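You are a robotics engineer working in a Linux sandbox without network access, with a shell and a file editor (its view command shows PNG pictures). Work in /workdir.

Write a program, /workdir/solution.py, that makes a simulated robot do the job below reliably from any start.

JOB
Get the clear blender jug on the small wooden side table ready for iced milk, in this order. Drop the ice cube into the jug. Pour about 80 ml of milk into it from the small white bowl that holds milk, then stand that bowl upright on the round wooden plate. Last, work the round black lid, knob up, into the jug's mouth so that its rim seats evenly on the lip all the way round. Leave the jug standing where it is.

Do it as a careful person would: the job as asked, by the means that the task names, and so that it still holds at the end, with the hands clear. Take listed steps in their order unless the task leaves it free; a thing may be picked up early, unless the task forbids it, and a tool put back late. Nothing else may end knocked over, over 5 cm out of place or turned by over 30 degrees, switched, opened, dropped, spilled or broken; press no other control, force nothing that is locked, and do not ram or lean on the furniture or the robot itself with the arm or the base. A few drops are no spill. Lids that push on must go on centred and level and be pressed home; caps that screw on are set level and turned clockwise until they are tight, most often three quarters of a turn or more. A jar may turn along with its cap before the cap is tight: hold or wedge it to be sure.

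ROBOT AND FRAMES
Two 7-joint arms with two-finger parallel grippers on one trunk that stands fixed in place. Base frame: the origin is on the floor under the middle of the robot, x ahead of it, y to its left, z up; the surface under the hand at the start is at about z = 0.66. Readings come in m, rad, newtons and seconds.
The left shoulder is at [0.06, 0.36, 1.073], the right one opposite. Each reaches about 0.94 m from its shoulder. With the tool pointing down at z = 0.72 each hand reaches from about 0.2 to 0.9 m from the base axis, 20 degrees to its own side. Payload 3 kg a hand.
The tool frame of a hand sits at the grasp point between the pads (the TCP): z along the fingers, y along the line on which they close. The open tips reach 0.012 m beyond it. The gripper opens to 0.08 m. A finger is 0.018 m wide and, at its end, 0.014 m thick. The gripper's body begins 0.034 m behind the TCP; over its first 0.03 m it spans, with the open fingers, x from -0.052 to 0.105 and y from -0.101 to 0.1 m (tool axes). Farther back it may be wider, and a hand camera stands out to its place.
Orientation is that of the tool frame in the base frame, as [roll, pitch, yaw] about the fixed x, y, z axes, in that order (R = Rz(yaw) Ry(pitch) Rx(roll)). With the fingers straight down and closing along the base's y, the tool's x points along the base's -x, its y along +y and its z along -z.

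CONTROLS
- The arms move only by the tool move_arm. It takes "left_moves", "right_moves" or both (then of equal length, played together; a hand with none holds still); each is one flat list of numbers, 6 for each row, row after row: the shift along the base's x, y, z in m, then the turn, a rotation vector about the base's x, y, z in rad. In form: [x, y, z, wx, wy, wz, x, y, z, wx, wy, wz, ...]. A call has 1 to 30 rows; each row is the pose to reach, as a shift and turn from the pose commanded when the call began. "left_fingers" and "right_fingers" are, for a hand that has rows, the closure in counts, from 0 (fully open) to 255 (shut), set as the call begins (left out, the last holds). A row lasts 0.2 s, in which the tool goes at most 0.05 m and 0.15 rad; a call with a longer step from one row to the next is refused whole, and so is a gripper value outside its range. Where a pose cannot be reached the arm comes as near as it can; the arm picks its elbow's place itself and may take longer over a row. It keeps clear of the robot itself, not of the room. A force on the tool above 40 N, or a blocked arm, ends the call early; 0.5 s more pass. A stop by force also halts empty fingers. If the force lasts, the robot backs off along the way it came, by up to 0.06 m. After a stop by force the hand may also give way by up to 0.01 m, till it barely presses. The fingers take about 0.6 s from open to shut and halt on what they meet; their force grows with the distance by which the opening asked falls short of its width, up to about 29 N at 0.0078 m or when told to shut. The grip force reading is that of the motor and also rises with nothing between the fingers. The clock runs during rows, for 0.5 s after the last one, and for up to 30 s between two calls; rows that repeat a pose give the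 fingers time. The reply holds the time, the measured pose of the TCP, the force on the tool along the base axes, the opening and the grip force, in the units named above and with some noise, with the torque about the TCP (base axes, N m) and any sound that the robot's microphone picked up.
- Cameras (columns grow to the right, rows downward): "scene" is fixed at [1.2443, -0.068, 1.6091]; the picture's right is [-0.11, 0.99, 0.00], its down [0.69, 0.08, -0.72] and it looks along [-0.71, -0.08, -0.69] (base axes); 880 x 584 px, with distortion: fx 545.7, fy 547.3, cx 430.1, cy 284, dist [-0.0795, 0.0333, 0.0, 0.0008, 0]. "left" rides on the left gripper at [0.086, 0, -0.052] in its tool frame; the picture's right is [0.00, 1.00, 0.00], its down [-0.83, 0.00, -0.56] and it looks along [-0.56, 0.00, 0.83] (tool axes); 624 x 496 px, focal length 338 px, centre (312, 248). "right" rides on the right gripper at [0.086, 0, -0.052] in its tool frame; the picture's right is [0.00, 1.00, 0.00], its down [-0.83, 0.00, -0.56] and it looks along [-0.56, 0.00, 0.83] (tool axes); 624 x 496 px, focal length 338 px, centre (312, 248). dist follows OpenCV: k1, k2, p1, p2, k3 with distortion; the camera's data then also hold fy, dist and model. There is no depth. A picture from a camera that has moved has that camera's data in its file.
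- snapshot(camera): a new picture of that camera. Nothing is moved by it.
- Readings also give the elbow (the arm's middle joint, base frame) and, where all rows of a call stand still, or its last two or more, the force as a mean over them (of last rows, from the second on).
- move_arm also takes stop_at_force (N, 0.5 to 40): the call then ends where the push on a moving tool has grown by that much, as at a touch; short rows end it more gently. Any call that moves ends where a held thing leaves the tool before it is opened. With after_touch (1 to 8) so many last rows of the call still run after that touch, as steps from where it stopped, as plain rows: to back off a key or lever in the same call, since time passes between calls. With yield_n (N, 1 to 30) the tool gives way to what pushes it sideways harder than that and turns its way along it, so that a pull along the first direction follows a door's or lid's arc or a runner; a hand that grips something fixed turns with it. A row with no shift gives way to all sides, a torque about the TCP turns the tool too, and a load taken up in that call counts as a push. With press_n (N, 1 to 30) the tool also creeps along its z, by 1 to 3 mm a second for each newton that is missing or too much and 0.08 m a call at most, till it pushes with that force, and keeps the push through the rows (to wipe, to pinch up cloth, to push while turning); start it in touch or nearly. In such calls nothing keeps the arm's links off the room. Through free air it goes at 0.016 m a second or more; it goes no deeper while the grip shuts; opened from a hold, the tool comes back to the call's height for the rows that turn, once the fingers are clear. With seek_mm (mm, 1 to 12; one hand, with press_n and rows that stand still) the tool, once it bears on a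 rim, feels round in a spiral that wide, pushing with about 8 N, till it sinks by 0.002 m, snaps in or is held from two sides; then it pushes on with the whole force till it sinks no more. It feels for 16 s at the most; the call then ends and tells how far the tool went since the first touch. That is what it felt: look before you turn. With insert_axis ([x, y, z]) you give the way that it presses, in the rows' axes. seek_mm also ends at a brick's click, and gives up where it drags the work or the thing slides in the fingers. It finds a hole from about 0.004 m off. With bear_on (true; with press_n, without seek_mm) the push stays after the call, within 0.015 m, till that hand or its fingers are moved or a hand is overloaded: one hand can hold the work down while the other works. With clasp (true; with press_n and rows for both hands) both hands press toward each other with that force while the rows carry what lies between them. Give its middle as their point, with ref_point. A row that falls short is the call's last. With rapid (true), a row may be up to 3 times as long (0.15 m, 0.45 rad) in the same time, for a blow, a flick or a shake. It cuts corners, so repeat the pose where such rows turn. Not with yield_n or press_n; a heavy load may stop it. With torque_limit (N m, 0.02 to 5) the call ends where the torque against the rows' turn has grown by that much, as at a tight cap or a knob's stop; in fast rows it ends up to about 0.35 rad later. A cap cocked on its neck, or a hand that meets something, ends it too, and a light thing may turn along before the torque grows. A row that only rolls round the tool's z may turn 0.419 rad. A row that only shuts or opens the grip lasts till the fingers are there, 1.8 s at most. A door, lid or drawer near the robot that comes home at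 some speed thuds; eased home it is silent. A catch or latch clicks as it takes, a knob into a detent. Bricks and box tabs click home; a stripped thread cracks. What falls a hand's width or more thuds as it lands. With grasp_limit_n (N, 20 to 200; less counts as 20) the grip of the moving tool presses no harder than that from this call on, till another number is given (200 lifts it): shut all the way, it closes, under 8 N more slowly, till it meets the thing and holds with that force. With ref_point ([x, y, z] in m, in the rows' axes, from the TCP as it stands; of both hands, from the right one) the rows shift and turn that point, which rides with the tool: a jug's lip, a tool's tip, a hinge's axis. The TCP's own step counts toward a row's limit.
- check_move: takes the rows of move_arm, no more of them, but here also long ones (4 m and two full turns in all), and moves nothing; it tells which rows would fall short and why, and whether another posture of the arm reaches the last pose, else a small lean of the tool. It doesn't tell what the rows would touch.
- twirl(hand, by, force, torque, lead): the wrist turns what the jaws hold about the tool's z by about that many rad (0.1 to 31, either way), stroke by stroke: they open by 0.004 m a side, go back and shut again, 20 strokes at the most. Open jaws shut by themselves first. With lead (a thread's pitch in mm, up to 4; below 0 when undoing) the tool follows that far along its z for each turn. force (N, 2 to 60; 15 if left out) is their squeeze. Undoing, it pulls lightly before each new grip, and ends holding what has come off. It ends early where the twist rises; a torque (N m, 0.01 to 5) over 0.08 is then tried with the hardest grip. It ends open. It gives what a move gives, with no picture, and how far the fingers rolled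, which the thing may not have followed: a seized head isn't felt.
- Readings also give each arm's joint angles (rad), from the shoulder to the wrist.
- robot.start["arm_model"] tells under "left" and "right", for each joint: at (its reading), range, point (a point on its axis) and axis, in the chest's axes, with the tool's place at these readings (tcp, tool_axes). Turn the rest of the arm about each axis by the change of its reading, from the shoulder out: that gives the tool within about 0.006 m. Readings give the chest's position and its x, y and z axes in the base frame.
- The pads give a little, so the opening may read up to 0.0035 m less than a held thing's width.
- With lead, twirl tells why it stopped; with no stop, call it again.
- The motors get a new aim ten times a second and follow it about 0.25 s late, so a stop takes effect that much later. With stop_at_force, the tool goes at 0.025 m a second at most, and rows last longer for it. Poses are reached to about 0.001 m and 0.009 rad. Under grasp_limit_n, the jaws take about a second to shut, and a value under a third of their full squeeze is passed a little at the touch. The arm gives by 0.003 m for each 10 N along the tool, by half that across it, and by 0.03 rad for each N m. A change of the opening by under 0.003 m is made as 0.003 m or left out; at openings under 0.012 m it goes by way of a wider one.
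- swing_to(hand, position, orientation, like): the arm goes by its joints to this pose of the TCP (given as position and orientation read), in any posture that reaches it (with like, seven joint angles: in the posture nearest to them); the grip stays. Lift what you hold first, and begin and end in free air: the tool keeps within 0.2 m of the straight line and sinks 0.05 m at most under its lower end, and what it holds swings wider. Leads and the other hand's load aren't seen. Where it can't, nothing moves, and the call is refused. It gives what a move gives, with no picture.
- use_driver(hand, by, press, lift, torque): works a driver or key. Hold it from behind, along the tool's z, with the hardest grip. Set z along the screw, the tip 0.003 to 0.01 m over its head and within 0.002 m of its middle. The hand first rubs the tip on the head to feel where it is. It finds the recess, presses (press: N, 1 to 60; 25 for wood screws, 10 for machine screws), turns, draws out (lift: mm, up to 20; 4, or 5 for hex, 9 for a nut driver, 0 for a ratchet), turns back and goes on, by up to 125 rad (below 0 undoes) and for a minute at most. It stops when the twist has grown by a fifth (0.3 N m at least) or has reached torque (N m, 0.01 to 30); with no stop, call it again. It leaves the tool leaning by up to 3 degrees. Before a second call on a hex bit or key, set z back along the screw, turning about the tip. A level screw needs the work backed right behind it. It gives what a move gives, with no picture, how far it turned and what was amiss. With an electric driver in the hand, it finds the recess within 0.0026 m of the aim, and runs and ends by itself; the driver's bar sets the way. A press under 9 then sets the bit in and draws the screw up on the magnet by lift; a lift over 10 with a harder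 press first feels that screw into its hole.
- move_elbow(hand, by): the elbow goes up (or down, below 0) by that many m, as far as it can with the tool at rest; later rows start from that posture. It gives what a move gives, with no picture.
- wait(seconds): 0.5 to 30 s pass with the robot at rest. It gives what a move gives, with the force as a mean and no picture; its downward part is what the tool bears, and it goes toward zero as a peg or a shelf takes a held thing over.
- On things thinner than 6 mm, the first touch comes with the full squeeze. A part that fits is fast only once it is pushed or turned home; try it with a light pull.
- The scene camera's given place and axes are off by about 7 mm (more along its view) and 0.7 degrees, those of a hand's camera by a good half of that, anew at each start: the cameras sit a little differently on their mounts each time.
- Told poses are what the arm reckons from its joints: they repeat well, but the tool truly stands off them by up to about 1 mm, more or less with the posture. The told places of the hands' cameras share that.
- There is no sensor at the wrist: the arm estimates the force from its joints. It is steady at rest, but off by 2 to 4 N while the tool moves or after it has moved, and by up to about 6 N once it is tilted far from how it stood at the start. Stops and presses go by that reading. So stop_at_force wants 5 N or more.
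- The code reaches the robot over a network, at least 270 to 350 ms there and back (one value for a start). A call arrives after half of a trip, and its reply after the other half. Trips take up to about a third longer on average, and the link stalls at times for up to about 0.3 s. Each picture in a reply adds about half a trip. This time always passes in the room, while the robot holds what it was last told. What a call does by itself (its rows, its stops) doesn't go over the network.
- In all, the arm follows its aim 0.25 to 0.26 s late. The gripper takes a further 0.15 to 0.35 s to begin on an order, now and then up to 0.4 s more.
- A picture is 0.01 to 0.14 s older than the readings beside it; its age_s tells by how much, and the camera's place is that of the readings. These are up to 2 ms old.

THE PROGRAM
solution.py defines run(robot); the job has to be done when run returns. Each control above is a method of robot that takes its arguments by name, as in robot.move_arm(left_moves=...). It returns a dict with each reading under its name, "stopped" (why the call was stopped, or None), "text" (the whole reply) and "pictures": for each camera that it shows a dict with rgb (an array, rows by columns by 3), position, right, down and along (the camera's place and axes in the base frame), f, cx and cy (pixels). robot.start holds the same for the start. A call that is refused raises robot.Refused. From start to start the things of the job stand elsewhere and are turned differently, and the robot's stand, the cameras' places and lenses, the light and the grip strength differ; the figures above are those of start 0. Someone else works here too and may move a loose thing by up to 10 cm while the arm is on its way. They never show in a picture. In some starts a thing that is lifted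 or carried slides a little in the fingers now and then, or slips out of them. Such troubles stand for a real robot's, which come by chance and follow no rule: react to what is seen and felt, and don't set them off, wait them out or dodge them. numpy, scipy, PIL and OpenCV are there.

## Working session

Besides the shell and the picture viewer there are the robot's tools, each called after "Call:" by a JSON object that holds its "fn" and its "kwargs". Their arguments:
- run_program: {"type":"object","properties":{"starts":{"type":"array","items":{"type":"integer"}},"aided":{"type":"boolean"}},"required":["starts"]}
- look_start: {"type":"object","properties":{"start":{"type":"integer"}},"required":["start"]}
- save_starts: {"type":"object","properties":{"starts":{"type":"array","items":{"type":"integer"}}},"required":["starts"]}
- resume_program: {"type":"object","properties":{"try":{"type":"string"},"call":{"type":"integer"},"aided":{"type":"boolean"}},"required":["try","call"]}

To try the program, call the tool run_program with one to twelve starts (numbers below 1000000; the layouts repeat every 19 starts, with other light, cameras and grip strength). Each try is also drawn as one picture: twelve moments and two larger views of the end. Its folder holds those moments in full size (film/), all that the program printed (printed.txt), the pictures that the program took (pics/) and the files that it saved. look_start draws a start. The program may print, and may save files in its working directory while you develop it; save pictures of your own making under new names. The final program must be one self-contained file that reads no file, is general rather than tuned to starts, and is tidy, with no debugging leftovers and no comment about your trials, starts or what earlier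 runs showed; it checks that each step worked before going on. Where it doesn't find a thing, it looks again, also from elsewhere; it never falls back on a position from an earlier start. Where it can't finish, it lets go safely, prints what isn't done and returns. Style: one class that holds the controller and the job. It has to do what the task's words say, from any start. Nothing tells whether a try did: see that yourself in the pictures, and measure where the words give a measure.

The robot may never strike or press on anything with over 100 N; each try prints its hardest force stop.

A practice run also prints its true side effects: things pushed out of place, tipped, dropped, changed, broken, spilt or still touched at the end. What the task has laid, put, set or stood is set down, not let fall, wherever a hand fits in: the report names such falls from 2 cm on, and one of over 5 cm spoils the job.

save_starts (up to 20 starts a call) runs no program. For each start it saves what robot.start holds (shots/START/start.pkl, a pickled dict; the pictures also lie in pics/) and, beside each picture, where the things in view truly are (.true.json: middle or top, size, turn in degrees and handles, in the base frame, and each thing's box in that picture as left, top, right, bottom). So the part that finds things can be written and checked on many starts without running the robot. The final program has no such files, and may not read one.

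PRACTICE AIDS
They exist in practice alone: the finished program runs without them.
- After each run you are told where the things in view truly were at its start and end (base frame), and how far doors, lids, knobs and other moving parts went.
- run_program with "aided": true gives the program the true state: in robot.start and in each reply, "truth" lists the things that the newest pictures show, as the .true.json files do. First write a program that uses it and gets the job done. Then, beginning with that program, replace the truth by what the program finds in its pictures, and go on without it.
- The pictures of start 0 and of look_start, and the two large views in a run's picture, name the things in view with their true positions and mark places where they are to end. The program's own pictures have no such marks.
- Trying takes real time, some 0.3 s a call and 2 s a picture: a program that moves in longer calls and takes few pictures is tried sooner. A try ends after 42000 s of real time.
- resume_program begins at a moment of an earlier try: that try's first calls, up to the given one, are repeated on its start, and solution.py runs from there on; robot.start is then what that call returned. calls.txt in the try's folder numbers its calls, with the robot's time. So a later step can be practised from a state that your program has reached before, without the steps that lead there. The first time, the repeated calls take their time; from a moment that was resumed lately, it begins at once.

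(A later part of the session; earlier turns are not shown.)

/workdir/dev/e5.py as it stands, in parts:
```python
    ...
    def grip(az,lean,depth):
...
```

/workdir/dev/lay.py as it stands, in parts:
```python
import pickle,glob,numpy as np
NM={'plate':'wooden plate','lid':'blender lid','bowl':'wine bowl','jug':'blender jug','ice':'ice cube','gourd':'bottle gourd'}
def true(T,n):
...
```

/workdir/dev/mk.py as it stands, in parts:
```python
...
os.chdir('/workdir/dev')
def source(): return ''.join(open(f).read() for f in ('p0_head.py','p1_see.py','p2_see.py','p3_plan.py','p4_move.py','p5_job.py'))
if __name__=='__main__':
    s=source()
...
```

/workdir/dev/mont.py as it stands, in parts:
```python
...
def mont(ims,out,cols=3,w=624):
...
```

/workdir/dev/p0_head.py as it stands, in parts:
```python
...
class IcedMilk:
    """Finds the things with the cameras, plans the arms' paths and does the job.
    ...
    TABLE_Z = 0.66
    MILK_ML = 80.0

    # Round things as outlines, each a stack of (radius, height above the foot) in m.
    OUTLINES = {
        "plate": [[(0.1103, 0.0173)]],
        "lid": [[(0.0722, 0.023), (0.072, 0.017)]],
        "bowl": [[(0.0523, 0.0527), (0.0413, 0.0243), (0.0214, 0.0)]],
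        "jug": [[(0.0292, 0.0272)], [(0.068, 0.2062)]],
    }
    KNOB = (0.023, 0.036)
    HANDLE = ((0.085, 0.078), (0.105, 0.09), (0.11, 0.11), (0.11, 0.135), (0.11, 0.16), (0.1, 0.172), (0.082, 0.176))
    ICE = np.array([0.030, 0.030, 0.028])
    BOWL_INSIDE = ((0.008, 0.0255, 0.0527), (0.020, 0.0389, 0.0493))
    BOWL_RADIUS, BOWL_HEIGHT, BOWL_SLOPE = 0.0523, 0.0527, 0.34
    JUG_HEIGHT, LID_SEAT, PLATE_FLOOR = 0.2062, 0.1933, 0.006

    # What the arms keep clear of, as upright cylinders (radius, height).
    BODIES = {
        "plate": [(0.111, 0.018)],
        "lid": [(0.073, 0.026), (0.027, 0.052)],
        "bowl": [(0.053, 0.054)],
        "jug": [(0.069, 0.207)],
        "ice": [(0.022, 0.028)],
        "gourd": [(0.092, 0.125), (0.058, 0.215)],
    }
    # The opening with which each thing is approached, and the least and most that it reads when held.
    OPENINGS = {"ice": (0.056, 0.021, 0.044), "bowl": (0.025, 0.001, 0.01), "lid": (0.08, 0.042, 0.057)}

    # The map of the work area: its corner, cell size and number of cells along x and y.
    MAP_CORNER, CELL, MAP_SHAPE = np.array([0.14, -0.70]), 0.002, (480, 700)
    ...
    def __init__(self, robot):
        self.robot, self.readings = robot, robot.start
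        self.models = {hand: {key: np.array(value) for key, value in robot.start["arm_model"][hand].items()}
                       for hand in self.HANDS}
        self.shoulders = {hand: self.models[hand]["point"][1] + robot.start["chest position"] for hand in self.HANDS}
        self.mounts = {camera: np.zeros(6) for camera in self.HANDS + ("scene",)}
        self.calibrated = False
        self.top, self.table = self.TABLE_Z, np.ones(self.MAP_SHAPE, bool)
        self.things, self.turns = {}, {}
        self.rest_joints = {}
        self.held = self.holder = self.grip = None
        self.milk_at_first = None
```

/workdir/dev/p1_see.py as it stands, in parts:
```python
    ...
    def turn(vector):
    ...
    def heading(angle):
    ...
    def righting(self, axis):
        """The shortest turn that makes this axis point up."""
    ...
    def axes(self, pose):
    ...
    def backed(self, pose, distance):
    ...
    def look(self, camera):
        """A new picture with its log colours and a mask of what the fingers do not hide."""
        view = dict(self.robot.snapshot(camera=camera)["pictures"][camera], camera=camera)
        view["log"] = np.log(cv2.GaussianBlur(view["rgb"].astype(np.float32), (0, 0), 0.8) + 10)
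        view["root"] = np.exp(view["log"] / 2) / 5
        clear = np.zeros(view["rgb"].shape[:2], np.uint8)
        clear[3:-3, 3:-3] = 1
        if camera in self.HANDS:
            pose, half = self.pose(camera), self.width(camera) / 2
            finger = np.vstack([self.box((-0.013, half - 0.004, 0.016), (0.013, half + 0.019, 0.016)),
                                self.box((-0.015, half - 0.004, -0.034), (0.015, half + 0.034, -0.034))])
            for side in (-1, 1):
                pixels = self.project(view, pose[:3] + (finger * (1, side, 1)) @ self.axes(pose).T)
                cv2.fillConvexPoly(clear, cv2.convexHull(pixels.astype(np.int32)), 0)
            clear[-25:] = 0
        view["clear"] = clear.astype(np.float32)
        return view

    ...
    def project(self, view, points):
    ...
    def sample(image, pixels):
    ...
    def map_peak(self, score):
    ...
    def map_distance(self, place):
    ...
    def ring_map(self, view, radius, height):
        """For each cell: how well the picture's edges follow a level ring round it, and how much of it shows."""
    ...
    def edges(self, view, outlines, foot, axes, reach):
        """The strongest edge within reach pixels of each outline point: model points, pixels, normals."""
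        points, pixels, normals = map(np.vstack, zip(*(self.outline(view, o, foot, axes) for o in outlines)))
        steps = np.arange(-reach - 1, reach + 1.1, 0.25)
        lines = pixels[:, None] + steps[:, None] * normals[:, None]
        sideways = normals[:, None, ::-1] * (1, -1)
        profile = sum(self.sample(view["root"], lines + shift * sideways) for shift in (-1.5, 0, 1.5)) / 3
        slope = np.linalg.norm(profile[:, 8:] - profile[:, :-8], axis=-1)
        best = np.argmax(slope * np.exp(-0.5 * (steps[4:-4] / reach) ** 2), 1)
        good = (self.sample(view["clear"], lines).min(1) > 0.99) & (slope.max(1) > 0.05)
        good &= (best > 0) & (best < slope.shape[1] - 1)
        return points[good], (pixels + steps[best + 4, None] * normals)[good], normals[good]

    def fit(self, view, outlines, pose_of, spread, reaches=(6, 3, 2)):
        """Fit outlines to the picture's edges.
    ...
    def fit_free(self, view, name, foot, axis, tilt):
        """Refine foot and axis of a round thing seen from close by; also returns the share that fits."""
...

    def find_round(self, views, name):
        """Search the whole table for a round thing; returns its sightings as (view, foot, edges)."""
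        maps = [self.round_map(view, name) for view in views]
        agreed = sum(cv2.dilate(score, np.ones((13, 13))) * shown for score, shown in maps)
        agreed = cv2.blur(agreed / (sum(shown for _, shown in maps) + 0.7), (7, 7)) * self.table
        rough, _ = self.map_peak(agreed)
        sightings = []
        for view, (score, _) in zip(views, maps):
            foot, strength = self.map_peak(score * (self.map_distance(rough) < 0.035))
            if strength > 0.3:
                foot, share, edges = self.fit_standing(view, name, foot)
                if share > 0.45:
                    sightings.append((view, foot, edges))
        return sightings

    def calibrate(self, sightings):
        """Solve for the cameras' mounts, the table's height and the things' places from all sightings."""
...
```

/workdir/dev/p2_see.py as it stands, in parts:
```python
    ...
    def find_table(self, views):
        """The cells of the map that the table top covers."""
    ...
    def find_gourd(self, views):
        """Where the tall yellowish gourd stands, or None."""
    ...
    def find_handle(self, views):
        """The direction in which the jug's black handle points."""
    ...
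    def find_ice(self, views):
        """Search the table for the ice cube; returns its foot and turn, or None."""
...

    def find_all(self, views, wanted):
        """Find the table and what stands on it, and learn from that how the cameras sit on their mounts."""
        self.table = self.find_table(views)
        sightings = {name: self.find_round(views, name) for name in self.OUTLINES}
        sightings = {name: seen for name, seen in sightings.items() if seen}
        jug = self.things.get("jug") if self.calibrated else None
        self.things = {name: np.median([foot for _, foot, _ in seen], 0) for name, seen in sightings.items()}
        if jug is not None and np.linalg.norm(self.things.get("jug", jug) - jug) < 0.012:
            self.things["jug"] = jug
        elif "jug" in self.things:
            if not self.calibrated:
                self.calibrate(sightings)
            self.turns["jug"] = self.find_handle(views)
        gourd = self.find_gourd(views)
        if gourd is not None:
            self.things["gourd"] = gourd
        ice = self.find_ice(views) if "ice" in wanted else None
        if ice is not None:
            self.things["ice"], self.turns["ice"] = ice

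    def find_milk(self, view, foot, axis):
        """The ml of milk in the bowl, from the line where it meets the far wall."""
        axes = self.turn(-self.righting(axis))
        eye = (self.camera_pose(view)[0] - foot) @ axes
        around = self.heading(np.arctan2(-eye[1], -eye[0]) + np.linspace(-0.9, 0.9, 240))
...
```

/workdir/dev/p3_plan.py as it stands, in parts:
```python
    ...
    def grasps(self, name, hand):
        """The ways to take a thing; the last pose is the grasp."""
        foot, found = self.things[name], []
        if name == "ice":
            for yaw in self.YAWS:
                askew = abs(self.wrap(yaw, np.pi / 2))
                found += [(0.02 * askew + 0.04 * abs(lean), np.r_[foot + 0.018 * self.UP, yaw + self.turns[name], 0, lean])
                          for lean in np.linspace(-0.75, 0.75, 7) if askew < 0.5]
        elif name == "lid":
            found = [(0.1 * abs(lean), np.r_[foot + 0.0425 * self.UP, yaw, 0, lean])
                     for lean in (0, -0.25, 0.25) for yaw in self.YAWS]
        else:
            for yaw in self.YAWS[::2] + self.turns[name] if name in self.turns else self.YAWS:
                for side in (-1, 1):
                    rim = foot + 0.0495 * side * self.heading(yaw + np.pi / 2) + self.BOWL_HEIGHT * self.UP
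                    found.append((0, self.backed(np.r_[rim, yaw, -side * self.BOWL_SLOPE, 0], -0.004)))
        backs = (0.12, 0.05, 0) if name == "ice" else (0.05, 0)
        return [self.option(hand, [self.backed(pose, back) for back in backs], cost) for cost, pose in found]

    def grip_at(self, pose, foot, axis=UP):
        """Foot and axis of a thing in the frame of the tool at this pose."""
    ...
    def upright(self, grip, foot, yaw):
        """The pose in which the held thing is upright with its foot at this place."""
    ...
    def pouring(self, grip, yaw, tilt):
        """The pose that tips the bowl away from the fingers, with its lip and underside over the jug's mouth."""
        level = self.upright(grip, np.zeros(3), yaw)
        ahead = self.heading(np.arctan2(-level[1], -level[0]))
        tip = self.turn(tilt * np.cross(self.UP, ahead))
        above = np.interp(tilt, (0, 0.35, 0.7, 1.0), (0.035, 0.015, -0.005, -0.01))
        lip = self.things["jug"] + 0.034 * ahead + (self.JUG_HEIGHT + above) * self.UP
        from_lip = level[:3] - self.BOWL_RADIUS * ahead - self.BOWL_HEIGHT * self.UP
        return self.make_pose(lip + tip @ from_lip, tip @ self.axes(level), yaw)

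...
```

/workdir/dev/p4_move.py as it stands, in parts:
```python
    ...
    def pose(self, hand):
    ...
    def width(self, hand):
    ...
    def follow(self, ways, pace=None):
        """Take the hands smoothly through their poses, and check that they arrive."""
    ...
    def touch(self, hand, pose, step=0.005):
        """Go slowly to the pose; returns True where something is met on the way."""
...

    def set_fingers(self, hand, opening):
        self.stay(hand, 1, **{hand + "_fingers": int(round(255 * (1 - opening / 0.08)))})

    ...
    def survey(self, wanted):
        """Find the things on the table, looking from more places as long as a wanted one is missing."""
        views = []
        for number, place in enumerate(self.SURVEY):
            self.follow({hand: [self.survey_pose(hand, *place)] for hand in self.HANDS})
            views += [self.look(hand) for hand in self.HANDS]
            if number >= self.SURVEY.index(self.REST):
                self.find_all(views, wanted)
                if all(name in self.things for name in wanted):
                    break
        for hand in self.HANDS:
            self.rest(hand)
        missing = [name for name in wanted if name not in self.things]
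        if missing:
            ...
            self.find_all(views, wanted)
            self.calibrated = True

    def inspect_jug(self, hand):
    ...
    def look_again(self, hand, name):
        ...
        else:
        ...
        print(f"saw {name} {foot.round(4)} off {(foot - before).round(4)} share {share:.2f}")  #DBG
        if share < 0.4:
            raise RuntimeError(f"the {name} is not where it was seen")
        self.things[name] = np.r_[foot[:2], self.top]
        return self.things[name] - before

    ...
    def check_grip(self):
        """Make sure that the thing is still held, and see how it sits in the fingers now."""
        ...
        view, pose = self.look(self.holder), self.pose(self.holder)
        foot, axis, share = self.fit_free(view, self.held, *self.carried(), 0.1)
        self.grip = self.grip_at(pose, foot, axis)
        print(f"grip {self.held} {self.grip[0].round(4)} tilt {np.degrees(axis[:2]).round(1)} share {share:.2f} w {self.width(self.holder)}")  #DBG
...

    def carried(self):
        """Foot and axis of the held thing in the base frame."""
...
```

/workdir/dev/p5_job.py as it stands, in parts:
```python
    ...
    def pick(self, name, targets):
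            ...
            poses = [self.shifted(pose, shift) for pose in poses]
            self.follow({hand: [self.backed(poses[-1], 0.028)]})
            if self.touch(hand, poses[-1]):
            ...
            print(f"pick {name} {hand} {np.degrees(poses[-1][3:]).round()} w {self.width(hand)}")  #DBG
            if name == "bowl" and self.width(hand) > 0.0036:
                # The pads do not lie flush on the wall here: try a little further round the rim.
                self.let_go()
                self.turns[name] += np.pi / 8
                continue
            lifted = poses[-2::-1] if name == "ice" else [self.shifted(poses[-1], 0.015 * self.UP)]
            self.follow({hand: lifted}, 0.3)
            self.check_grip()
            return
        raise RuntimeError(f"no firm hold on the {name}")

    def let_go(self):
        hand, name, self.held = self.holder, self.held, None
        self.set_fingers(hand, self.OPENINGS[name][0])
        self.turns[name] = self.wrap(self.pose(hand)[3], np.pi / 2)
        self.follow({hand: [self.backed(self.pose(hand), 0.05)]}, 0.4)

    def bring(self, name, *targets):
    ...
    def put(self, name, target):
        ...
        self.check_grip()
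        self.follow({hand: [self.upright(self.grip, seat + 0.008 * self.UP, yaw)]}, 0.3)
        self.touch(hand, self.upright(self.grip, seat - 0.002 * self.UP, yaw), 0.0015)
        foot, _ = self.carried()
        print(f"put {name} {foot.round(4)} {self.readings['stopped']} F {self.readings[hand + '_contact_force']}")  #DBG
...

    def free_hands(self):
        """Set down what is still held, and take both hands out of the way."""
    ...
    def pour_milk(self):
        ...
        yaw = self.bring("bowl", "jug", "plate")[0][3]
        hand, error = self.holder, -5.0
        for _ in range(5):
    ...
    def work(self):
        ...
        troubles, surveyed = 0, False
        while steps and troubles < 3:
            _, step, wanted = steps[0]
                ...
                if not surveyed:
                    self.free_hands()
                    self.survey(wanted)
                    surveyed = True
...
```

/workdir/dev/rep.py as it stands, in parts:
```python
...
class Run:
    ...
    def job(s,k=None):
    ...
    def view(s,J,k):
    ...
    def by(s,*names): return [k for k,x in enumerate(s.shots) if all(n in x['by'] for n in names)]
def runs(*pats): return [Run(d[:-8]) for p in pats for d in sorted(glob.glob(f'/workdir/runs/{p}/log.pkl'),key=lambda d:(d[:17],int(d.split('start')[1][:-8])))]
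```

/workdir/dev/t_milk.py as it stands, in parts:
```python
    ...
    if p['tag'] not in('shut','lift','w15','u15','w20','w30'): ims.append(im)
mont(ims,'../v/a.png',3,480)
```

```bash
cd /workdir/dev && cat > show.py <<'E'
from rep import *
def ring(J,v,im,name,foot,axis,col):
    for r,z in J.OUTLINES[name][-1]:
        P=foot+(r*J.heading(np.linspace(0,6.28,50))+z*J.UP)@J.turn(-J.righting(axis)).T
        for p in J.project(v,P): cv2.circle(im,tuple(np.round(p).astype(int)),1,col,-1)
if __name__=='__main__':
  ims=[]
  for R in runs(*sys.argv[1].split(',')):
    for k in eval(sys.argv[2]):
        J=R.job(k); v=R.view(J,k); im=v['rgb'].copy()
        if J.held in('bowl','lid'):
            f,a,sh=J.fit_free(v,J.held,*J.carried(),0.1); ring(J,v,im,J.held,f,a,(255,0,0))
        cv2.putText(im,f"{R.d.split('start')[1]}:{k} {R.shots[k]['by'][1]}",(5,28),0,0.9,(255,255,0),2); ims.append(im)
  mont(ims,'../v/a.png',int(sys.argv[3]),int(sys.argv[4]))
E
python3 show.py 015_start5,015_start12 "R.by('pour_milk')[(3 if R.d[-1]=='5' else 0):][:8]" 4 480
```

```text
(no output)
```

View /workdir/v/a.png

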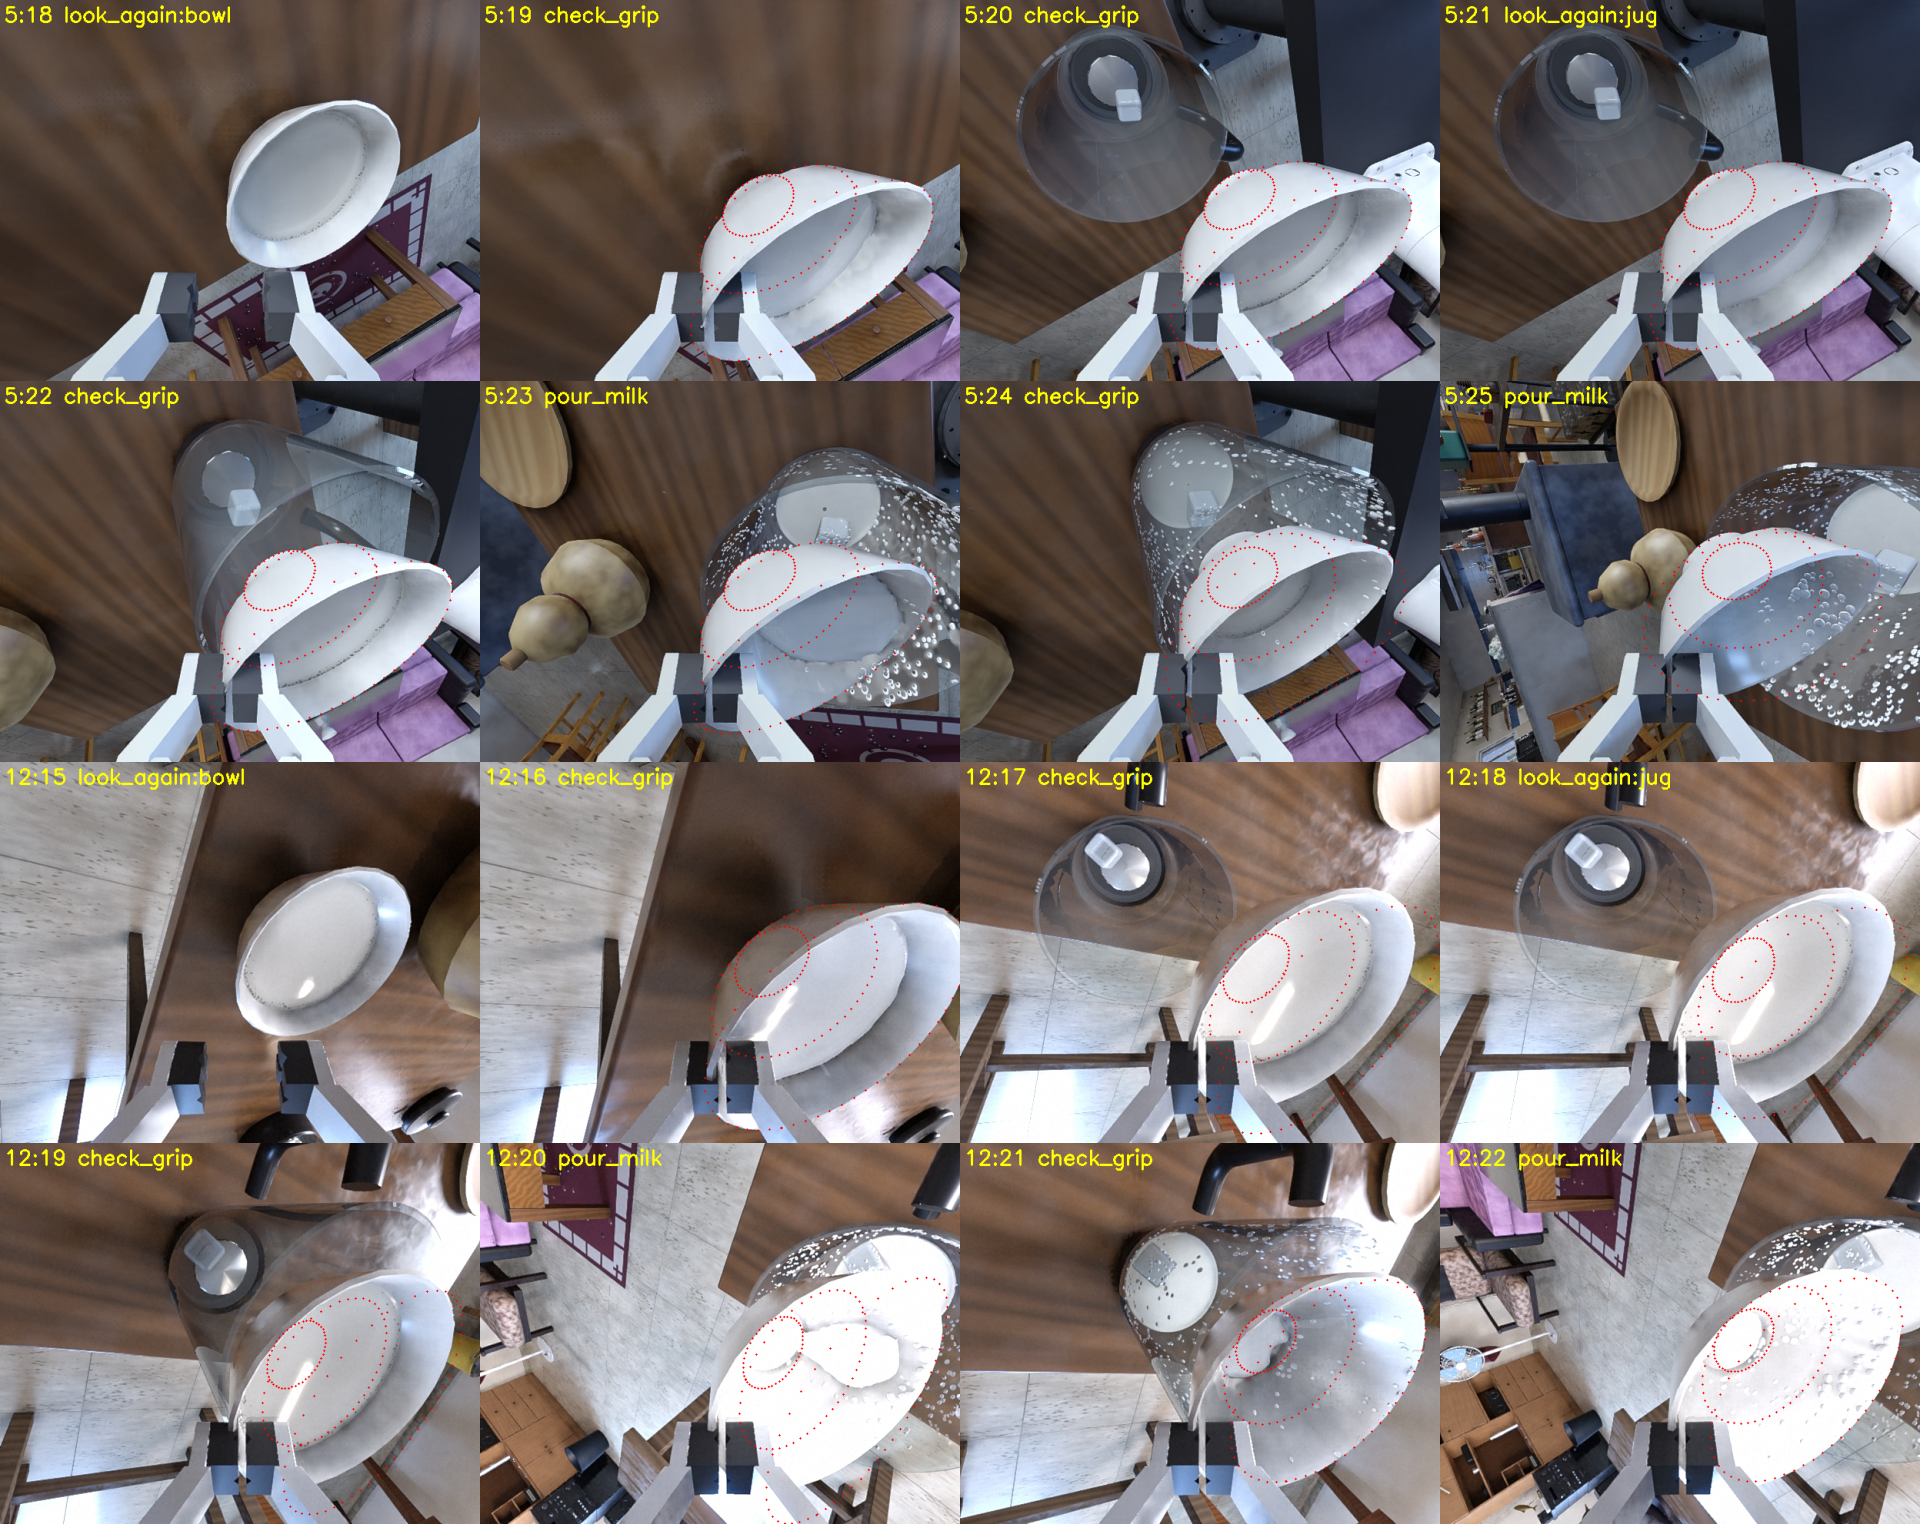

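```bash
cd /workdir/dev && cat > slides.py <<'E'
from rep import *
for R in runs(*sys.argv[1].split(',')):
    print(R.d[-14:]); J=R.job(); last=None
    for i,e in enumerate(R.L[1:]):
        st=pickle.loads(e[3]); r=e[2]
        if st['held'] not in sys.argv[2].split(','): last=None; continue
        if 'left_position' not in r: continue
        T={x['name']:x for x in (r['truth']['things'] if isinstance(r['truth'],dict) else r['truth'])}
        if NM[st['held']] not in T: continue
        t=T[NM[st['held']]]; J.readings=r; h=st['holder']; c=J.grip_at(J.pose(h),np.array(t['centre']))[0]*1000
        if last is None or np.linalg.norm(c-last)>1.8: print('  ',i,r['clock'],e[0],'/'.join(e[4][1:4]),c.round(1),'tilt',t['tilt'],'w',J.width(h),r[h+'_grasp_force'],'z %.3f'%J.pose(h)[2]); last=c
E
python3 slides.py "015*" bowl
```

```text
uns/015_start0
   60 163.1 move_arm follow/pick:bowl/bring:bowl [  3.8 -36.4  35.7] tilt 1 w 0.0026 29.2 z 0.724
   62 167.9 move_arm follow/bring:bowl/pour_milk [  3.  -36.3  40.4] tilt 2 w 0.0026 28.8 z 0.988
   84 220.3 move_arm follow/bring:bowl/put:bowl [  2.2 -35.7  43.4] tilt 1 w 0.0026 28.7 z 0.989
   87 229.2 move_arm follow/put:bowl/free_hands [  1.8 -35.6  47.9] tilt 2 w 0.0022 29.1 z 0.748
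uns/015_start5
   74 172.2 move_arm follow/pick:bowl/bring:bowl [-6.2 35.8 38.1] tilt 4 w 0.0034 23.8 z 0.722
   76 176.8 move_arm follow/bring:bowl/pour_milk [-5.4 35.9 40.5] tilt 7 w 0.0027 23.8 z 0.990
   86 201.3 move_arm follow/pour_milk/work [-0.8 34.4 51.9] tilt 7 w 0.0023 24.0 z 0.903
   92 219.2 wait work/MAIN/run [-1.5 35.1 50.2] tilt 73 w 0.0023 24.0 z 0.950
   99 235.8 move_arm follow/pour_milk/work [-0.9 31.5 55.1] tilt 46 w 0.0021 24.2 z 0.936
   100 240.0 move_arm follow/pour_milk/work [-1.1 35.2 53.3] tilt 76 w 0.0021 23.8 z 0.953
   104 253.3 move_arm follow/pour_milk/work [-0.7 32.3 55.7] tilt 20 w 0.0021 24.6 z 0.921
   108 258.6 move_arm follow/bring:bowl/put:bowl [ -9.3   2.4 212.3] tilt 30 w 0.0 18.3 z 0.939
uns/015_start9
   56 140.9 move_arm follow/pick:bowl/bring:bowl [  1.5 -35.4  35.6] tilt 1 w 0.0026 22.2 z 0.724
ns/015_start12
   49 132.2 move_arm follow/pick:bowl/bring:bowl [ 3.3 35.5 37.1] tilt 2 w 0.0027 26.3 z 0.722
   51 137.0 move_arm follow/bring:bowl/pour_milk [ 3.  35.  42.5] tilt 3 w 0.0025 26.0 z 0.990
   52 141.2 move_arm follow/bring:bowl/pour_milk [ 2.  34.4 48. ] tilt 3 w 0.0025 26.1 z 0.990
   62 165.6 move_arm follow/pour_milk/work [ 1.9 36.3 47.2] tilt 22 w 0.0023 26.4 z 0.922
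   85 230.5 move_arm follow/pour_milk/work [ 0.8 33.5 51. ] tilt 33 w 0.0022 26.0 z 0.943
   90 248.2 move_arm follow/pour_milk/work [ 1.1 37.1 48.3] tilt 4 w 0.0022 26.3 z 0.913
   94 256.5 move_arm follow/pour_milk/work [ 1.1 33.1 52. ] tilt 35 w 0.0022 26.1 z 0.945
   98 270.2 move_arm follow/pour_milk/work [ 1.  34.9 51.6] tilt 34 w 0.0022 26.5 z 0.946
   100 277.8 move_arm follow/bring:bowl/put:bowl [-54.4 -51.1 250.1] tilt 67 w 0.0 20.2 z 0.990
```

```bash
cd /workdir/dev && cat > pinch.py <<'E'
from rep import *
for R in runs(*sys.argv[1].split(',')):
    J=R.job(); prev=None
    for i,e in enumerate(R.L[1:]):
        r=e[2]
        if 'left_position' not in r: continue
        T={x['name']:x for x in (r['truth']['things'] if isinstance(r['truth'],dict) else r['truth'])}; t=T.get('wine bowl')
        h=[h for h in J.HANDS if e[1].get(h+'_fingers')==255]
        if h and any('bowl' in b for b in e[4]) and t and prev:
            h=h[0]; J.readings=r; p=J.pose(h); f=lambda t:(np.degrees(np.arctan2(*(p[:2]-t['centre'][:2])[::-1]))-t['yaw']+22.5)%45-22.5
            print(R.d.split('/')[-1],'side %d'%np.sign(p[4]),'radial-corner before %.0f after %.0f'%(f(prev),f(t)),'normal-corner %.0f'%((np.degrees(p[3])-t['yaw']+22.5)%45-22.5),'turned',t['yaw']-prev['yaw'],'tilt',t['tilt'],'w',J.width(h),(J.grip_at(p,np.array(t['centre']))[0]*1000).round(1),np.round(np.subtract(t['centre'],prev['centre']),3))
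        prev=t
E
python3 pinch.py "015*"; python3 - <<'E'
from rep import *
for R in runs('015*'):
    st=pickle.loads(R.L[-1][3]); k=R.by('look_again:ice')[0]; J=R.job(k); T=R.shots[k]['T']
    print({n:((f[:2]-true(T,n))*1000).round(1).tolist() for n,f in J.things.items()},J.top,np.degrees(J.turns['jug'])-T['blender jug']['yaw'])
    T=R.shots[-1]['T']; print('   ',{n:((f[:2]-true(T,n))*1000).round(1).tolist() for n,f in st['things'].items()})
print([(e[2]['clock'],e[0][:2],'/'.join(e[4][1:3])) for e in R.L[1:45] if 'clock' in e[2]])
E
```

```text
015_start0 side 1 radial-corner before -2 after -2 normal-corner -3 turned 1.0 tilt 1 w 0.0062 [ 0.7 36.6 35.8] [-0.001  0.     0.   ]
015_start0 side -1 radial-corner before 16 after 17 normal-corner 22 turned -2.0 tilt 1 w 0.0026 [  4.1 -36.2  35. ] [-0.001 -0.001  0.   ]
015_start5 side 1 radial-corner before -7 after -9 normal-corner -14 turned 6.0 tilt 2 w 0.0047 [ 3.8 36.3 37.5] [-0.002 -0.003  0.   ]
015_start5 side 1 radial-corner before 7 after 10 normal-corner 15 turned -7.0 tilt 3 w 0.0046 [-4.1 36.4 36.3] [0.004 0.    0.001]
015_start5 side 1 radial-corner before -7 after -8 normal-corner -12 turned 4.0 tilt 2 w 0.0049 [ 3.2 36.8 37.4] [-0.001 -0.002  0.   ]
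015_start5 side 1 radial-corner before 10 after 10 normal-corner 18 turned -8.0 tilt 3 w 0.0036 [-6.2 36.2 36.2] [0.004 0.005 0.001]
015_start9 side -1 radial-corner before -1 after -1 normal-corner -3 turned 1.0 tilt 1 w 0.0062 [ -1.6 -36.9  35.7] [0.001 0.001 0.   ]
015_start9 side -1 radial-corner before 19 after 19 normal-corner 22 turned -2.0 tilt 1 w 0.0026 [  1.7 -35.5  35.8] [-0.001 -0.001  0.   ]
015_start12 side 1 radial-corner before -16 after -17 normal-corner -22 turned 6.0 tilt 2 w 0.0027 [ 3.5 36.4 37. ] [-0.003 -0.003  0.   ]
{'plate': [0.7, 1.8], 'lid': [0.6, 1.6], 'bowl': [-1.5, -0.4], 'jug': [-0.2, -0.2], 'gourd': [-12.0, -4.0], 'ice': [1.0, 0.4]} 0.6593443451595352 359.0
    {'plate': [-0.1, 1.5], 'lid': [1.4, 2.3], 'bowl': [-0.6, -1.3], 'jug': [184.8, 124.1], 'gourd': [-12.0, 0.0]}
{'plate': [0.6, 0.3], 'lid': [0.8, -0.9], 'bowl': [-0.3, -1.7], 'jug': [0.1, -1.4], 'gourd': [-20.0, -14.0], 'ice': [0.3, -0.7]} 0.6595652409231323 0.0
    {'plate': [0.6, 0.3], 'lid': [0.8, -0.9], 'bowl': [72.0, 298.6], 'jug': [0.4, -1.5], 'gourd': [-20.0, -14.0]}
{'plate': [-0.2, 0.4], 'lid': [0.1, 0.3], 'bowl': [-0.4, -1.0], 'jug': [-0.0, -0.6], 'gourd': [-10.0, -4.0], 'ice': [0.0, -0.2]} 0.659657072323023 1.4210854715202004e-14
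    {'plate': [-0.7, 0.5], 'lid': [0.7, 0.6], 'bowl': [0.1, -0.5], 'jug': [-26.0, 256.1], 'gourd': [-14.0, -2.0]}
{'plate': [0.3, 0.6], 'lid': [-0.5, -1.1], 'bowl': [-0.3, 0.6], 'jug': [0.5, 0.1], 'gourd': [14.0, 10.0], 'ice': [0.8, 0.2]} 0.6596169889904069 359.0
    {'plate': [0.3, 0.6], 'lid': [-0.5, -1.1], 'bowl': [-298.9, -140.8], 'jug': [0.0, 0.7], 'gourd': [14.0, 10.0]}
[(4.3, 'mo', 'follow/rest'), (8.7, 'mo', 'follow/rest'), (13.8, 'mo', 'follow/survey'), (16.7, 'mo', 'follow/survey'), (22.3, 'mo', 'follow/survey'), (31.9, 'mo', 'follow/inspect_jug'), (36.5, 'mo', 'follow/inspect_jug'), (40.2, 'mo', 'follow/inspect_jug'), (47.1, 'mo', 'follow/rest'), (53.8, 'mo', 'follow/inspect_jug'), (59.1, 'mo', 'follow/inspect_jug'), (63.9, 'mo', 'follow/inspect_jug'), (74.8, 'mo', 'follow/rest'), (76.6, 'sw', 'pick:ice/bring:ice'), (77.8, 'mo', 'set_fingers/pick:ice'), (81.8, 'mo', 'follow/pick:ice'), (85.8, 'mo', 'follow/pick:ice'), (87.6, 'mo', 'follow/pick:ice'), (89.6, 'mo', 'touch/pick:ice'), (91.7, 'mo', 'set_fingers/pick:ice'), (95.5, 'mo', 'follow/pick:ice'), (100.4, 'mo', 'follow/bring:ice'), (102.8, 'mo', 'follow/drop_ice'), (105.9, 'mo', 'touch/drop_ice'), (107.3, 'mo', 'set_fingers/let_go:ice'), (109.3, 'mo', 'follow/let_go:ice'), (111.3, 'mo', 'follow/drop_ice'), (118.5, 'mo', 'follow/rest'), (120.2, 'mo', 'set_fingers/pick:bowl')]
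```

```bash
cd /workdir/dev && python3 - <<'E'
s=open('p1_see.py').read()
s=s.replace('''        profile = sum(self.sample(view["root"], lines + shift * sideways) for shift in (-1.5, 0, 1.5)) / 3
        slope = np.linalg.norm(profile[:, 8:] - profile[:, :-8], axis=-1)
''','''        profile = sum(self.sample(view["log"], lines + shift * sideways) for shift in (-2, -1, 0, 1, 2)) / 5
        tone, warmth = np.exp(profile / 2) / 5, profile[..., 0] - profile[..., 2]
        slope = np.linalg.norm(tone[:, 8:] - tone[:, :-8], axis=-1)
        if self.MODE: slope = self.MODE[0] * np.tanh(slope / self.MODE[0]) + self.MODE[1] * (warmth[:, 8:] - warmth[:, :-8])
''').replace('''        view["root"] = np.exp(view["log"] / 2) / 5
''','')
open('p1_see.py','w').write(s)
E
cat > t_edge.py <<'E'
from rep import *
RS=runs('015*','014_start1'); C={}
for R in RS:
    for n in('jug','lid','bowl'):
        for k in R.by('look_again:'+n)+(R.by('inspect_jug') if n=='jug' else R.by('check_grip','bring:lid') if n=='lid' else []):
            J=R.job(k); v=R.view(J,k); T=R.shots[k]['T']; C.setdefault(n,[]).append((J,v,np.r_[true(T,n),T[NM[n]]['foot_top_z'][0]]))
print({tuple(R.shots[0]['T']['wine bowl']['size']) for R in RS})
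for mode in (None,(9,1),(9,3),(0.2,1),(0.2,3),(0.1,2),(0.05,2)):
    IcedMilk.MODE=mode; o=[]
    for n in C:
        E=[]
        for J,v,t in C[n]:
          for d in ([0.002,0.001,0],[-0.001,-0.002,0]):
            f,a,sh=J.fit_free(v,n,t+d,J.UP,1e-4); yaw=J.pose(v['camera'])[3]; E.append(np.r_[(f-t)@J.turn(yaw*J.UP)*1000,sh])
        E=np.array(E); o.append(f"{n} {E.mean(0).round(2)} sd {E.std(0).round(2)}")
    print(mode,*o,sep='\n   ')
E
python3 t_edge.py
```

```text
{(0.104, 0.104, 0.053)}
None
   jug [ 0.94 -1.67 -1.26  0.8 ] sd [0.94 1.56 0.99 0.05]
   bowl [ 0.14 -0.53 -2.7   0.83] sd [0.85 0.69 0.9  0.01]
(9, 1)
   jug [-1.68 -1.46  2.89  0.94] sd [1.33 1.29 1.47 0.09]
   bowl [ 0.03 -0.53 -2.58  0.83] sd [0.82 0.57 0.9  0.01]
(9, 3)
   jug [-2.   -1.42  3.44  0.96] sd [1.1  1.25 1.2  0.05]
   bowl [-0.12 -0.55 -2.37  0.83] sd [0.79 0.4  0.91 0.01]
(0.2, 1)
   jug [-2.02 -1.41  3.6   0.95] sd [1.08 1.26 1.2  0.05]
   bowl [-0.57 -0.67 -1.71  0.82] sd [0.77 0.16 0.82 0.01]
(0.2, 3)
   jug [-2.04 -1.4   3.7   0.93] sd [1.08 1.26 1.18 0.06]
   bowl [-0.58 -0.67 -1.73  0.78] sd [0.77 0.16 0.87 0.07]
(0.1, 2)
   jug [-2.06 -1.4   3.77  0.93] sd [1.09 1.25 1.17 0.06]
   bowl [-0.58 -0.68 -1.7   0.78] sd [0.77 0.16 0.85 0.07]
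(0.05, 2)
   jug [-2.06 -1.4   3.8   0.91] sd [1.08 1.26 1.17 0.07]
   bowl [-0.58 -0.68 -1.7   0.78] sd [0.77 0.16 0.85 0.07]
```

```bash
cd /workdir/dev && python3 - <<'E'
def sub(f,*pairs):
    s=open(f).read()
    for a,b in pairs:
        assert s.count(a)==1,(f,a,s.count(a)); s=s.replace(a,b)
    open(f,'w').write(s)
open('ed.py','w').write('''def sub(f,*pairs):
    s=open(f).read()
    for a,b in pairs:
        assert s.count(a)==1,(f,a,s.count(a)); s=s.replace(a,b)
    open(f,'w').write(s)
def method(f,name,text):
    import re
    s=open(f).read(); a=s.index('    def '+name+'('); m=re.search(r'\\n\\n(    def |    @|    # ---|\\ndef |$)',s[a:])
    open(f,'w').write(s[:a]+text.strip('\\n')+s[a+m.start():])
''')
from ed import *
sub('p0_head.py',('(0.068, 0.2062)','(0.0693, 0.2062)'),('0.1933, 0.006','0.1933, 0.018'),('"jug": [(0.069, 0.207)]','"jug": [(0.07, 0.207)]'),
 ('self.calibrated = False','self.calibrated = self.jug_known = False'),('self.grip = None','self.grip = self.first_grip = None'))
sub('p1_see.py',('''        slope = np.linalg.norm(tone[:, 8:] - tone[:, :-8], axis=-1)
        if self.MODE: slope = self.MODE[0] * np.tanh(slope / self.MODE[0]) + self.MODE[1] * (warmth[:, 8:] - warmth[:, :-8])
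''','''        slope = 0.2 * np.tanh(5 * np.linalg.norm(tone[:, 8:] - tone[:, :-8], axis=-1))
        if outlines != self.OUTLINES["plate"]:
            # The other things are greyer than what is behind them, which tells their edges from highlights.
            slope += warmth[:, 8:] - warmth[:, :-8]
'''),
('''    def find_round(self, views, name):
        """Search the whole table for a round thing;''','''    def find_round(self, views, name, free):
        """Search the free cells of the map for a round thing;'''),('(7, 7)) * self.table','(7, 7)) * free'),
('''        rough, _ = self.map_peak(agreed)
''','''        rough, _ = self.map_peak(agreed)
        self.dbg = agreed.max(), agreed[self.map_distance(rough) > 0.04].max()  #DBG
'''),
('''        if name == "lid":
            score = 0.7''','''        if name == "jug" and self.milk_at_first is not None:
            score = 0.7 * maps[1][0] + 0.3 * self.ring_map(view, *self.POOL)[0]
        if name == "lid":
            score = 0.7'''))
sub('p0_head.py',('    KNOB = (0.023, 0.036)\n','    KNOB, POOL = (0.023, 0.036), (0.048, 0.038)\n'))
method('p2_see.py','find_all','''
    def find_all(self, views, wanted):
        """Find the table and what stands on it, and learn from that how the cameras sit on their mounts."""
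        self.table = self.find_table(views)
        self.things, sightings = {"jug": self.things["jug"]} if self.jug_known else {}, {}
        for name in [name for name in self.OUTLINES if name not in self.things]:
            free = self.table.copy()
            for other, foot in self.things.items():
                if (name, other) != ("bowl", "plate"):
                    free &= self.map_distance(foot) > self.BODIES[other][0][0] + 0.02
            seen = self.find_round(views, name, free)
            if seen:
                self.things[name], sightings[name] = np.median([foot for _, foot, _ in seen], 0), seen
        if "jug" in sightings:
            if not self.calibrated:
                self.calibrate(sightings)
            self.turns["jug"] = self.find_handle(views)
        gourd = self.find_gourd(views)
        if gourd is not None:
            self.things["gourd"] = gourd
        ice = self.find_ice(views) if "ice" in wanted else None
        if ice is not None:
            self.things["ice"], self.turns["ice"] = ice
''')
sub('p3_plan.py',('0], -0.004)','0], -0.012)'),('0.02 * askew','0.04 * askew'),('(0.035, 0.015, -0.005, -0.01)','(0.041, 0.021, 0.001, -0.005)'),
 ('backs = (0.12, 0.05, 0) if name == "ice" else (0.05, 0)','backs = (0.12, 0.055, 0) if name == "ice" else (0.055, 0)'))
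sub('p4_move.py',('''            self.calibrated = True
''','''        self.calibrated = self.jug_known = True
'''),('''        if share < 0.4:
''','''        if share < 0.4:
            self.jug_known &= name != "jug"
'''),
('''        foot, axis, share = self.fit_free(view, self.held, *self.carried(), 0.1)
''','''        foot, axis = self.carried()
        tilt = 0.1 if self.held == "bowl" else 1e-4
        fits = [self.fit_free(view, self.held, foot + slide * self.axes(pose)[:, 2], axis, tilt)
                for slide in (0, 0.004, 0.008, 0.012, 0.016)]
        foot, axis, share = max(fits, key=lambda fit: fit[2])
'''))
sub('p5_job.py',('self.backed(poses[-1], 0.028)','self.backed(poses[-1], 0.033)'),
('''            if name == "bowl" and self.width(hand) > 0.0036:
                # The pads do not lie flush on the wall here: try a little further round the rim.
                self.let_go()
                self.turns[name] += np.pi / 8
                continue
''','''            self.check_grip()
            self.first_grip = self.grip
            if name == "bowl" and self.width(hand) > 0.0032:
                # The pads do not lie flush on the wall: go on round the rim, the way that the bowl has turned.
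                self.things[name][:2] = self.carried()[0][:2]
                onward = np.interp(self.width(hand), (0.0026, 0.0048, 0.0062), (0, 0.17, 0.36))
                self.let_go()
                self.turns[name] -= onward * np.sign(self.grip[0][0] * self.grip[0][1])
                continue
'''),
('''        self.follow({hand: [self.upright(self.grip, seat + 0.008 * self.UP, yaw)]}, 0.3)
        self.touch(hand, self.upright(self.grip, seat - 0.002 * self.UP, yaw), 0.0015)
''','''        self.follow({hand: [self.upright(self.grip, seat + 0.012 * self.UP, yaw)]}, 0.3)
        self.touch(hand, self.upright(self.grip, seat - 0.004 * self.UP, yaw), 0.0015)
        self.check_grip()
'''),
('hand, error = self.holder, -5.0','hand, error = self.holder, -10.0'),
('''                    self.free_hands()
                    self.survey''','''                    if troubles:
                        self.free_hands()
                    self.survey'''),('troubles < 3','troubles < 4'))
E
python3 - <<'E'
from rep import *
for R in runs('015*'):
    ks=R.by('survey')[10:16]; J=R.job(ks[0]); J.jug_known=False; V=[R.view(J,k) for k in ks]; T=R.shots[ks[-1]]['T']
    fr=J.find_round
    def f(v,n,free):
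        r=fr(v,n,free); print(n,np.round(J.dbg,2),len(r),end='; '); return r
    J.find_round=f; J.find_all(V,()); print({n:((f[:2]-true(T,n))*1000).round(1).tolist() for n,f in J.things.items()})
    g=None
    for k in R.by('check_grip'):
        J=R.job(k); R.view(J,k); J.grip=g or J.grip; v=J.check_grip(); g=J.grip
        if 'measure_milk' in R.shots[k]['by']: print('      milk',J.find_milk(v,*J.carried()),J.dbg[0])
E
```

```text
plate [0.59 0.29] 3; lid [0.45 0.27] 3; bowl [0.83 0.55] 6; jug [0.36 0.17] 3; {'plate': [1.1, 0.6], 'lid': [-0.2, 0.8], 'bowl': [-1.1, -1.0], 'jug': [-0.2, 0.9], 'gourd': [-12.0, 0.0]}
grip bowl [ 0.0016 -0.0273  0.0643] tilt [-1. -1.] share 0.69 w 0.0026
grip bowl [-0.0003 -0.0276  0.069 ] tilt [-0.5 -1.3] share 0.64 w 0.0026
grip bowl [ 0.0001 -0.0274  0.0686] tilt [-0.3 -0.1] share 0.68 w 0.0026
      milk 103.99824257259208 0.036000000000000025
grip bowl [-0.     -0.0274  0.0684] tilt [-0.1  0.2] share 0.68 w 0.0026
      milk 19.626538622155223 0.01775000000000001
grip bowl [-0.     -0.026   0.0654] tilt [ 0.4 -2. ] share 0.65 w 0.0026
grip bowl [ 0.0013 -0.0271  0.0683] tilt [0.9 0.2] share 0.69 w 0.0026
grip bowl [-0.0004 -0.026   0.0706] tilt [-0.3 -1.6] share 0.68 w 0.0026
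grip bowl [-0.0015 -0.0266  0.0758] tilt [-0.2 -1.3] share 0.69 w 0.0022
plate [0.58 0.28] 3; lid [0.42 0.21] 2; bowl [0.39 0.26] 4; jug [0.21 0.18] 1; {'plate': [0.6, 1.0], 'lid': [0.9, -1.6], 'bowl': [-12.2, -14.3], 'jug': [256.3, -329.3], 'gourd': [-12.0, -6.0]}
grip bowl [0.0006 0.0326 0.0816] tilt [3.4 7.9] share 0.47 w 0.0034
grip bowl [0.0024 0.0276 0.0879] tilt [-11.1   0.3] share 0.48 w 0.0027
grip bowl [0.0057 0.0275 0.103 ] tilt [-13.7   0.2] share 0.56 w 0.0027
      milk 188.0843813492254 0.04900000000000004
grip bowl [0.0101 0.0257 0.1171] tilt [-11.6   7.8] share 0.57 w 0.0023
      milk 153.55529542464535 0.04400000000000003
grip bowl [0.0131 0.0261 0.1363] tilt [-11.6  19. ] share 0.61 w 0.0023
      milk 102.55823323290885 0.035750000000000025
grip bowl [0.0196 0.0228 0.1381] tilt [-12.5  30.3] share 0.66 w 0.0021
      milk 63.53330422630089 0.02850000000000002
plate [0.67 0.35] 4; lid [0.5  0.28] 4; bowl [0.78 0.54] 6; jug [0.47 0.18] 3; {'plate': [-0.1, 1.0], 'lid': [0.6, 3.2], 'bowl': [-0.0, -0.9], 'jug': [-1.2, -1.3], 'gourd': [-14.0, -2.0]}
grip bowl [ 0.0043 -0.0259  0.0604] tilt [ 1.  -0.8] share 0.51 w 0.0026
grip bowl [ 0.0037 -0.0262  0.0608] tilt [0.2 0.3] share 0.53 w 0.0026
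grip bowl [ 0.0036 -0.0263  0.0607] tilt [-0.3  0.7] share 0.52 w 0.0026
      milk 101.12464599243589 0.035500000000000025
grip bowl [ 0.0029 -0.0262  0.0614] tilt [-0.6  0.5] share 0.53 w 0.0026
      milk 8.542950967064483 0.013250000000000005
grip bowl [ 0.0012 -0.0286  0.0642] tilt [-0.7 -1.7] share 0.50 w 0.0026
grip bowl [ 0.0008 -0.0285  0.064 ] tilt [-1.4 -2.1] share 0.52 w 0.0026
grip bowl [ 0.001  -0.0286  0.0634] tilt [-1.5 -1.2] share 0.55 w 0.0026
grip bowl [ 0.0011 -0.0282  0.0636] tilt [-1.5 -0.9] share 0.50 w 0.0026
plate [0.73 0.42] 4; lid [0.57 0.28] 6; bowl [0.35 0.22] 4; jug [0.22 0.18] 1; {'plate': [1.0, 0.0], 'lid': [-1.1, -3.2], 'bowl': [-4.4, 5.8], 'jug': [-307.8, 97.5], 'gourd': [12.0, 10.0]}
grip bowl [0.003  0.0279 0.063 ] tilt [-1.6 -2. ] share 0.48 w 0.0027
grip bowl [0.0005 0.0242 0.0728] tilt [-3.1  0.6] share 0.63 w 0.0025
grip bowl [-0.0001  0.0243  0.0721] tilt [ 2.  -3.9] share 0.62 w 0.0025
      milk 108.35694671230311 0.036750000000000026
grip bowl [0.0015 0.0263 0.0702] tilt [ 6.2 -9.7] share 0.62 w 0.0023
      milk 6.115421117885238 0.012000000000000004
grip bowl [-0.0003  0.0289  0.0756] tilt [ 0.7 -2.7] share 0.55 w 0.0022
      milk 1.6573369942251714 0.009250000000000001
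grip bowl [-0.0013  0.0323  0.0759] tilt [ 3.3 -6.4] share 0.59 w 0.0022
      milk 1.6573369942251714 0.009250000000000001
grip bowl [-0.002   0.0317  0.0765] tilt [ 3.3 -3.7] share 0.53 w 0.0022
      milk 1.6573369942251714 0.009250000000000001
```

```bash
cd /workdir/dev && python3 - <<'E'
from ed import *
sub('p1_see.py',('''        if outlines != self.OUTLINES["plate"]:
            # The other things are greyer''','''        if outlines[-1] in self.OUTLINES["jug"] + self.OUTLINES["lid"]:
            # These are greyer'''))
from rep import *
ims=[]
for R in runs('015*'):
  for k in R.by('look_again:bowl')[-1:]+R.by('measure_milk')[:1]:
    J=R.job(k); v=R.view(J,k); t=R.shots[k]['T']['wine bowl']; f=np.array(t['centre'])-[0,0,0.0265]; ax=np.eye(3)
    if J.held: f,a,sh=J.fit_free(v,'bowl',f,J.UP,0.03); ax=J.turn(-J.righting(a))
    else: f[2]=0.66
    im=cv2.resize(v['rgb'],None,fx=2,fy=2,interpolation=cv2.INTER_CUBIC); Q=[]
    for r,z in J.OUTLINES['bowl'][0]:
        P=J.project(v,f+(r*J.heading(np.linspace(0,6.28,60))+z*J.UP)@ax.T)*2+0.5; Q.append(P)
        for p in P: cv2.circle(im,tuple(np.round(p).astype(int)),1,(255,0,0),-1)
    Q=np.vstack(Q); c=(Q.min(0)+Q.max(0))/2; w=int(np.ptp(Q,axis=0).max()*1.06)
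    ims.append(cv2.getRectSubPix(im,(w,int(w*0.92)),tuple(c)))
mont(ims,'../v/a.png',4,490)
E
```

```text
(no output)
```

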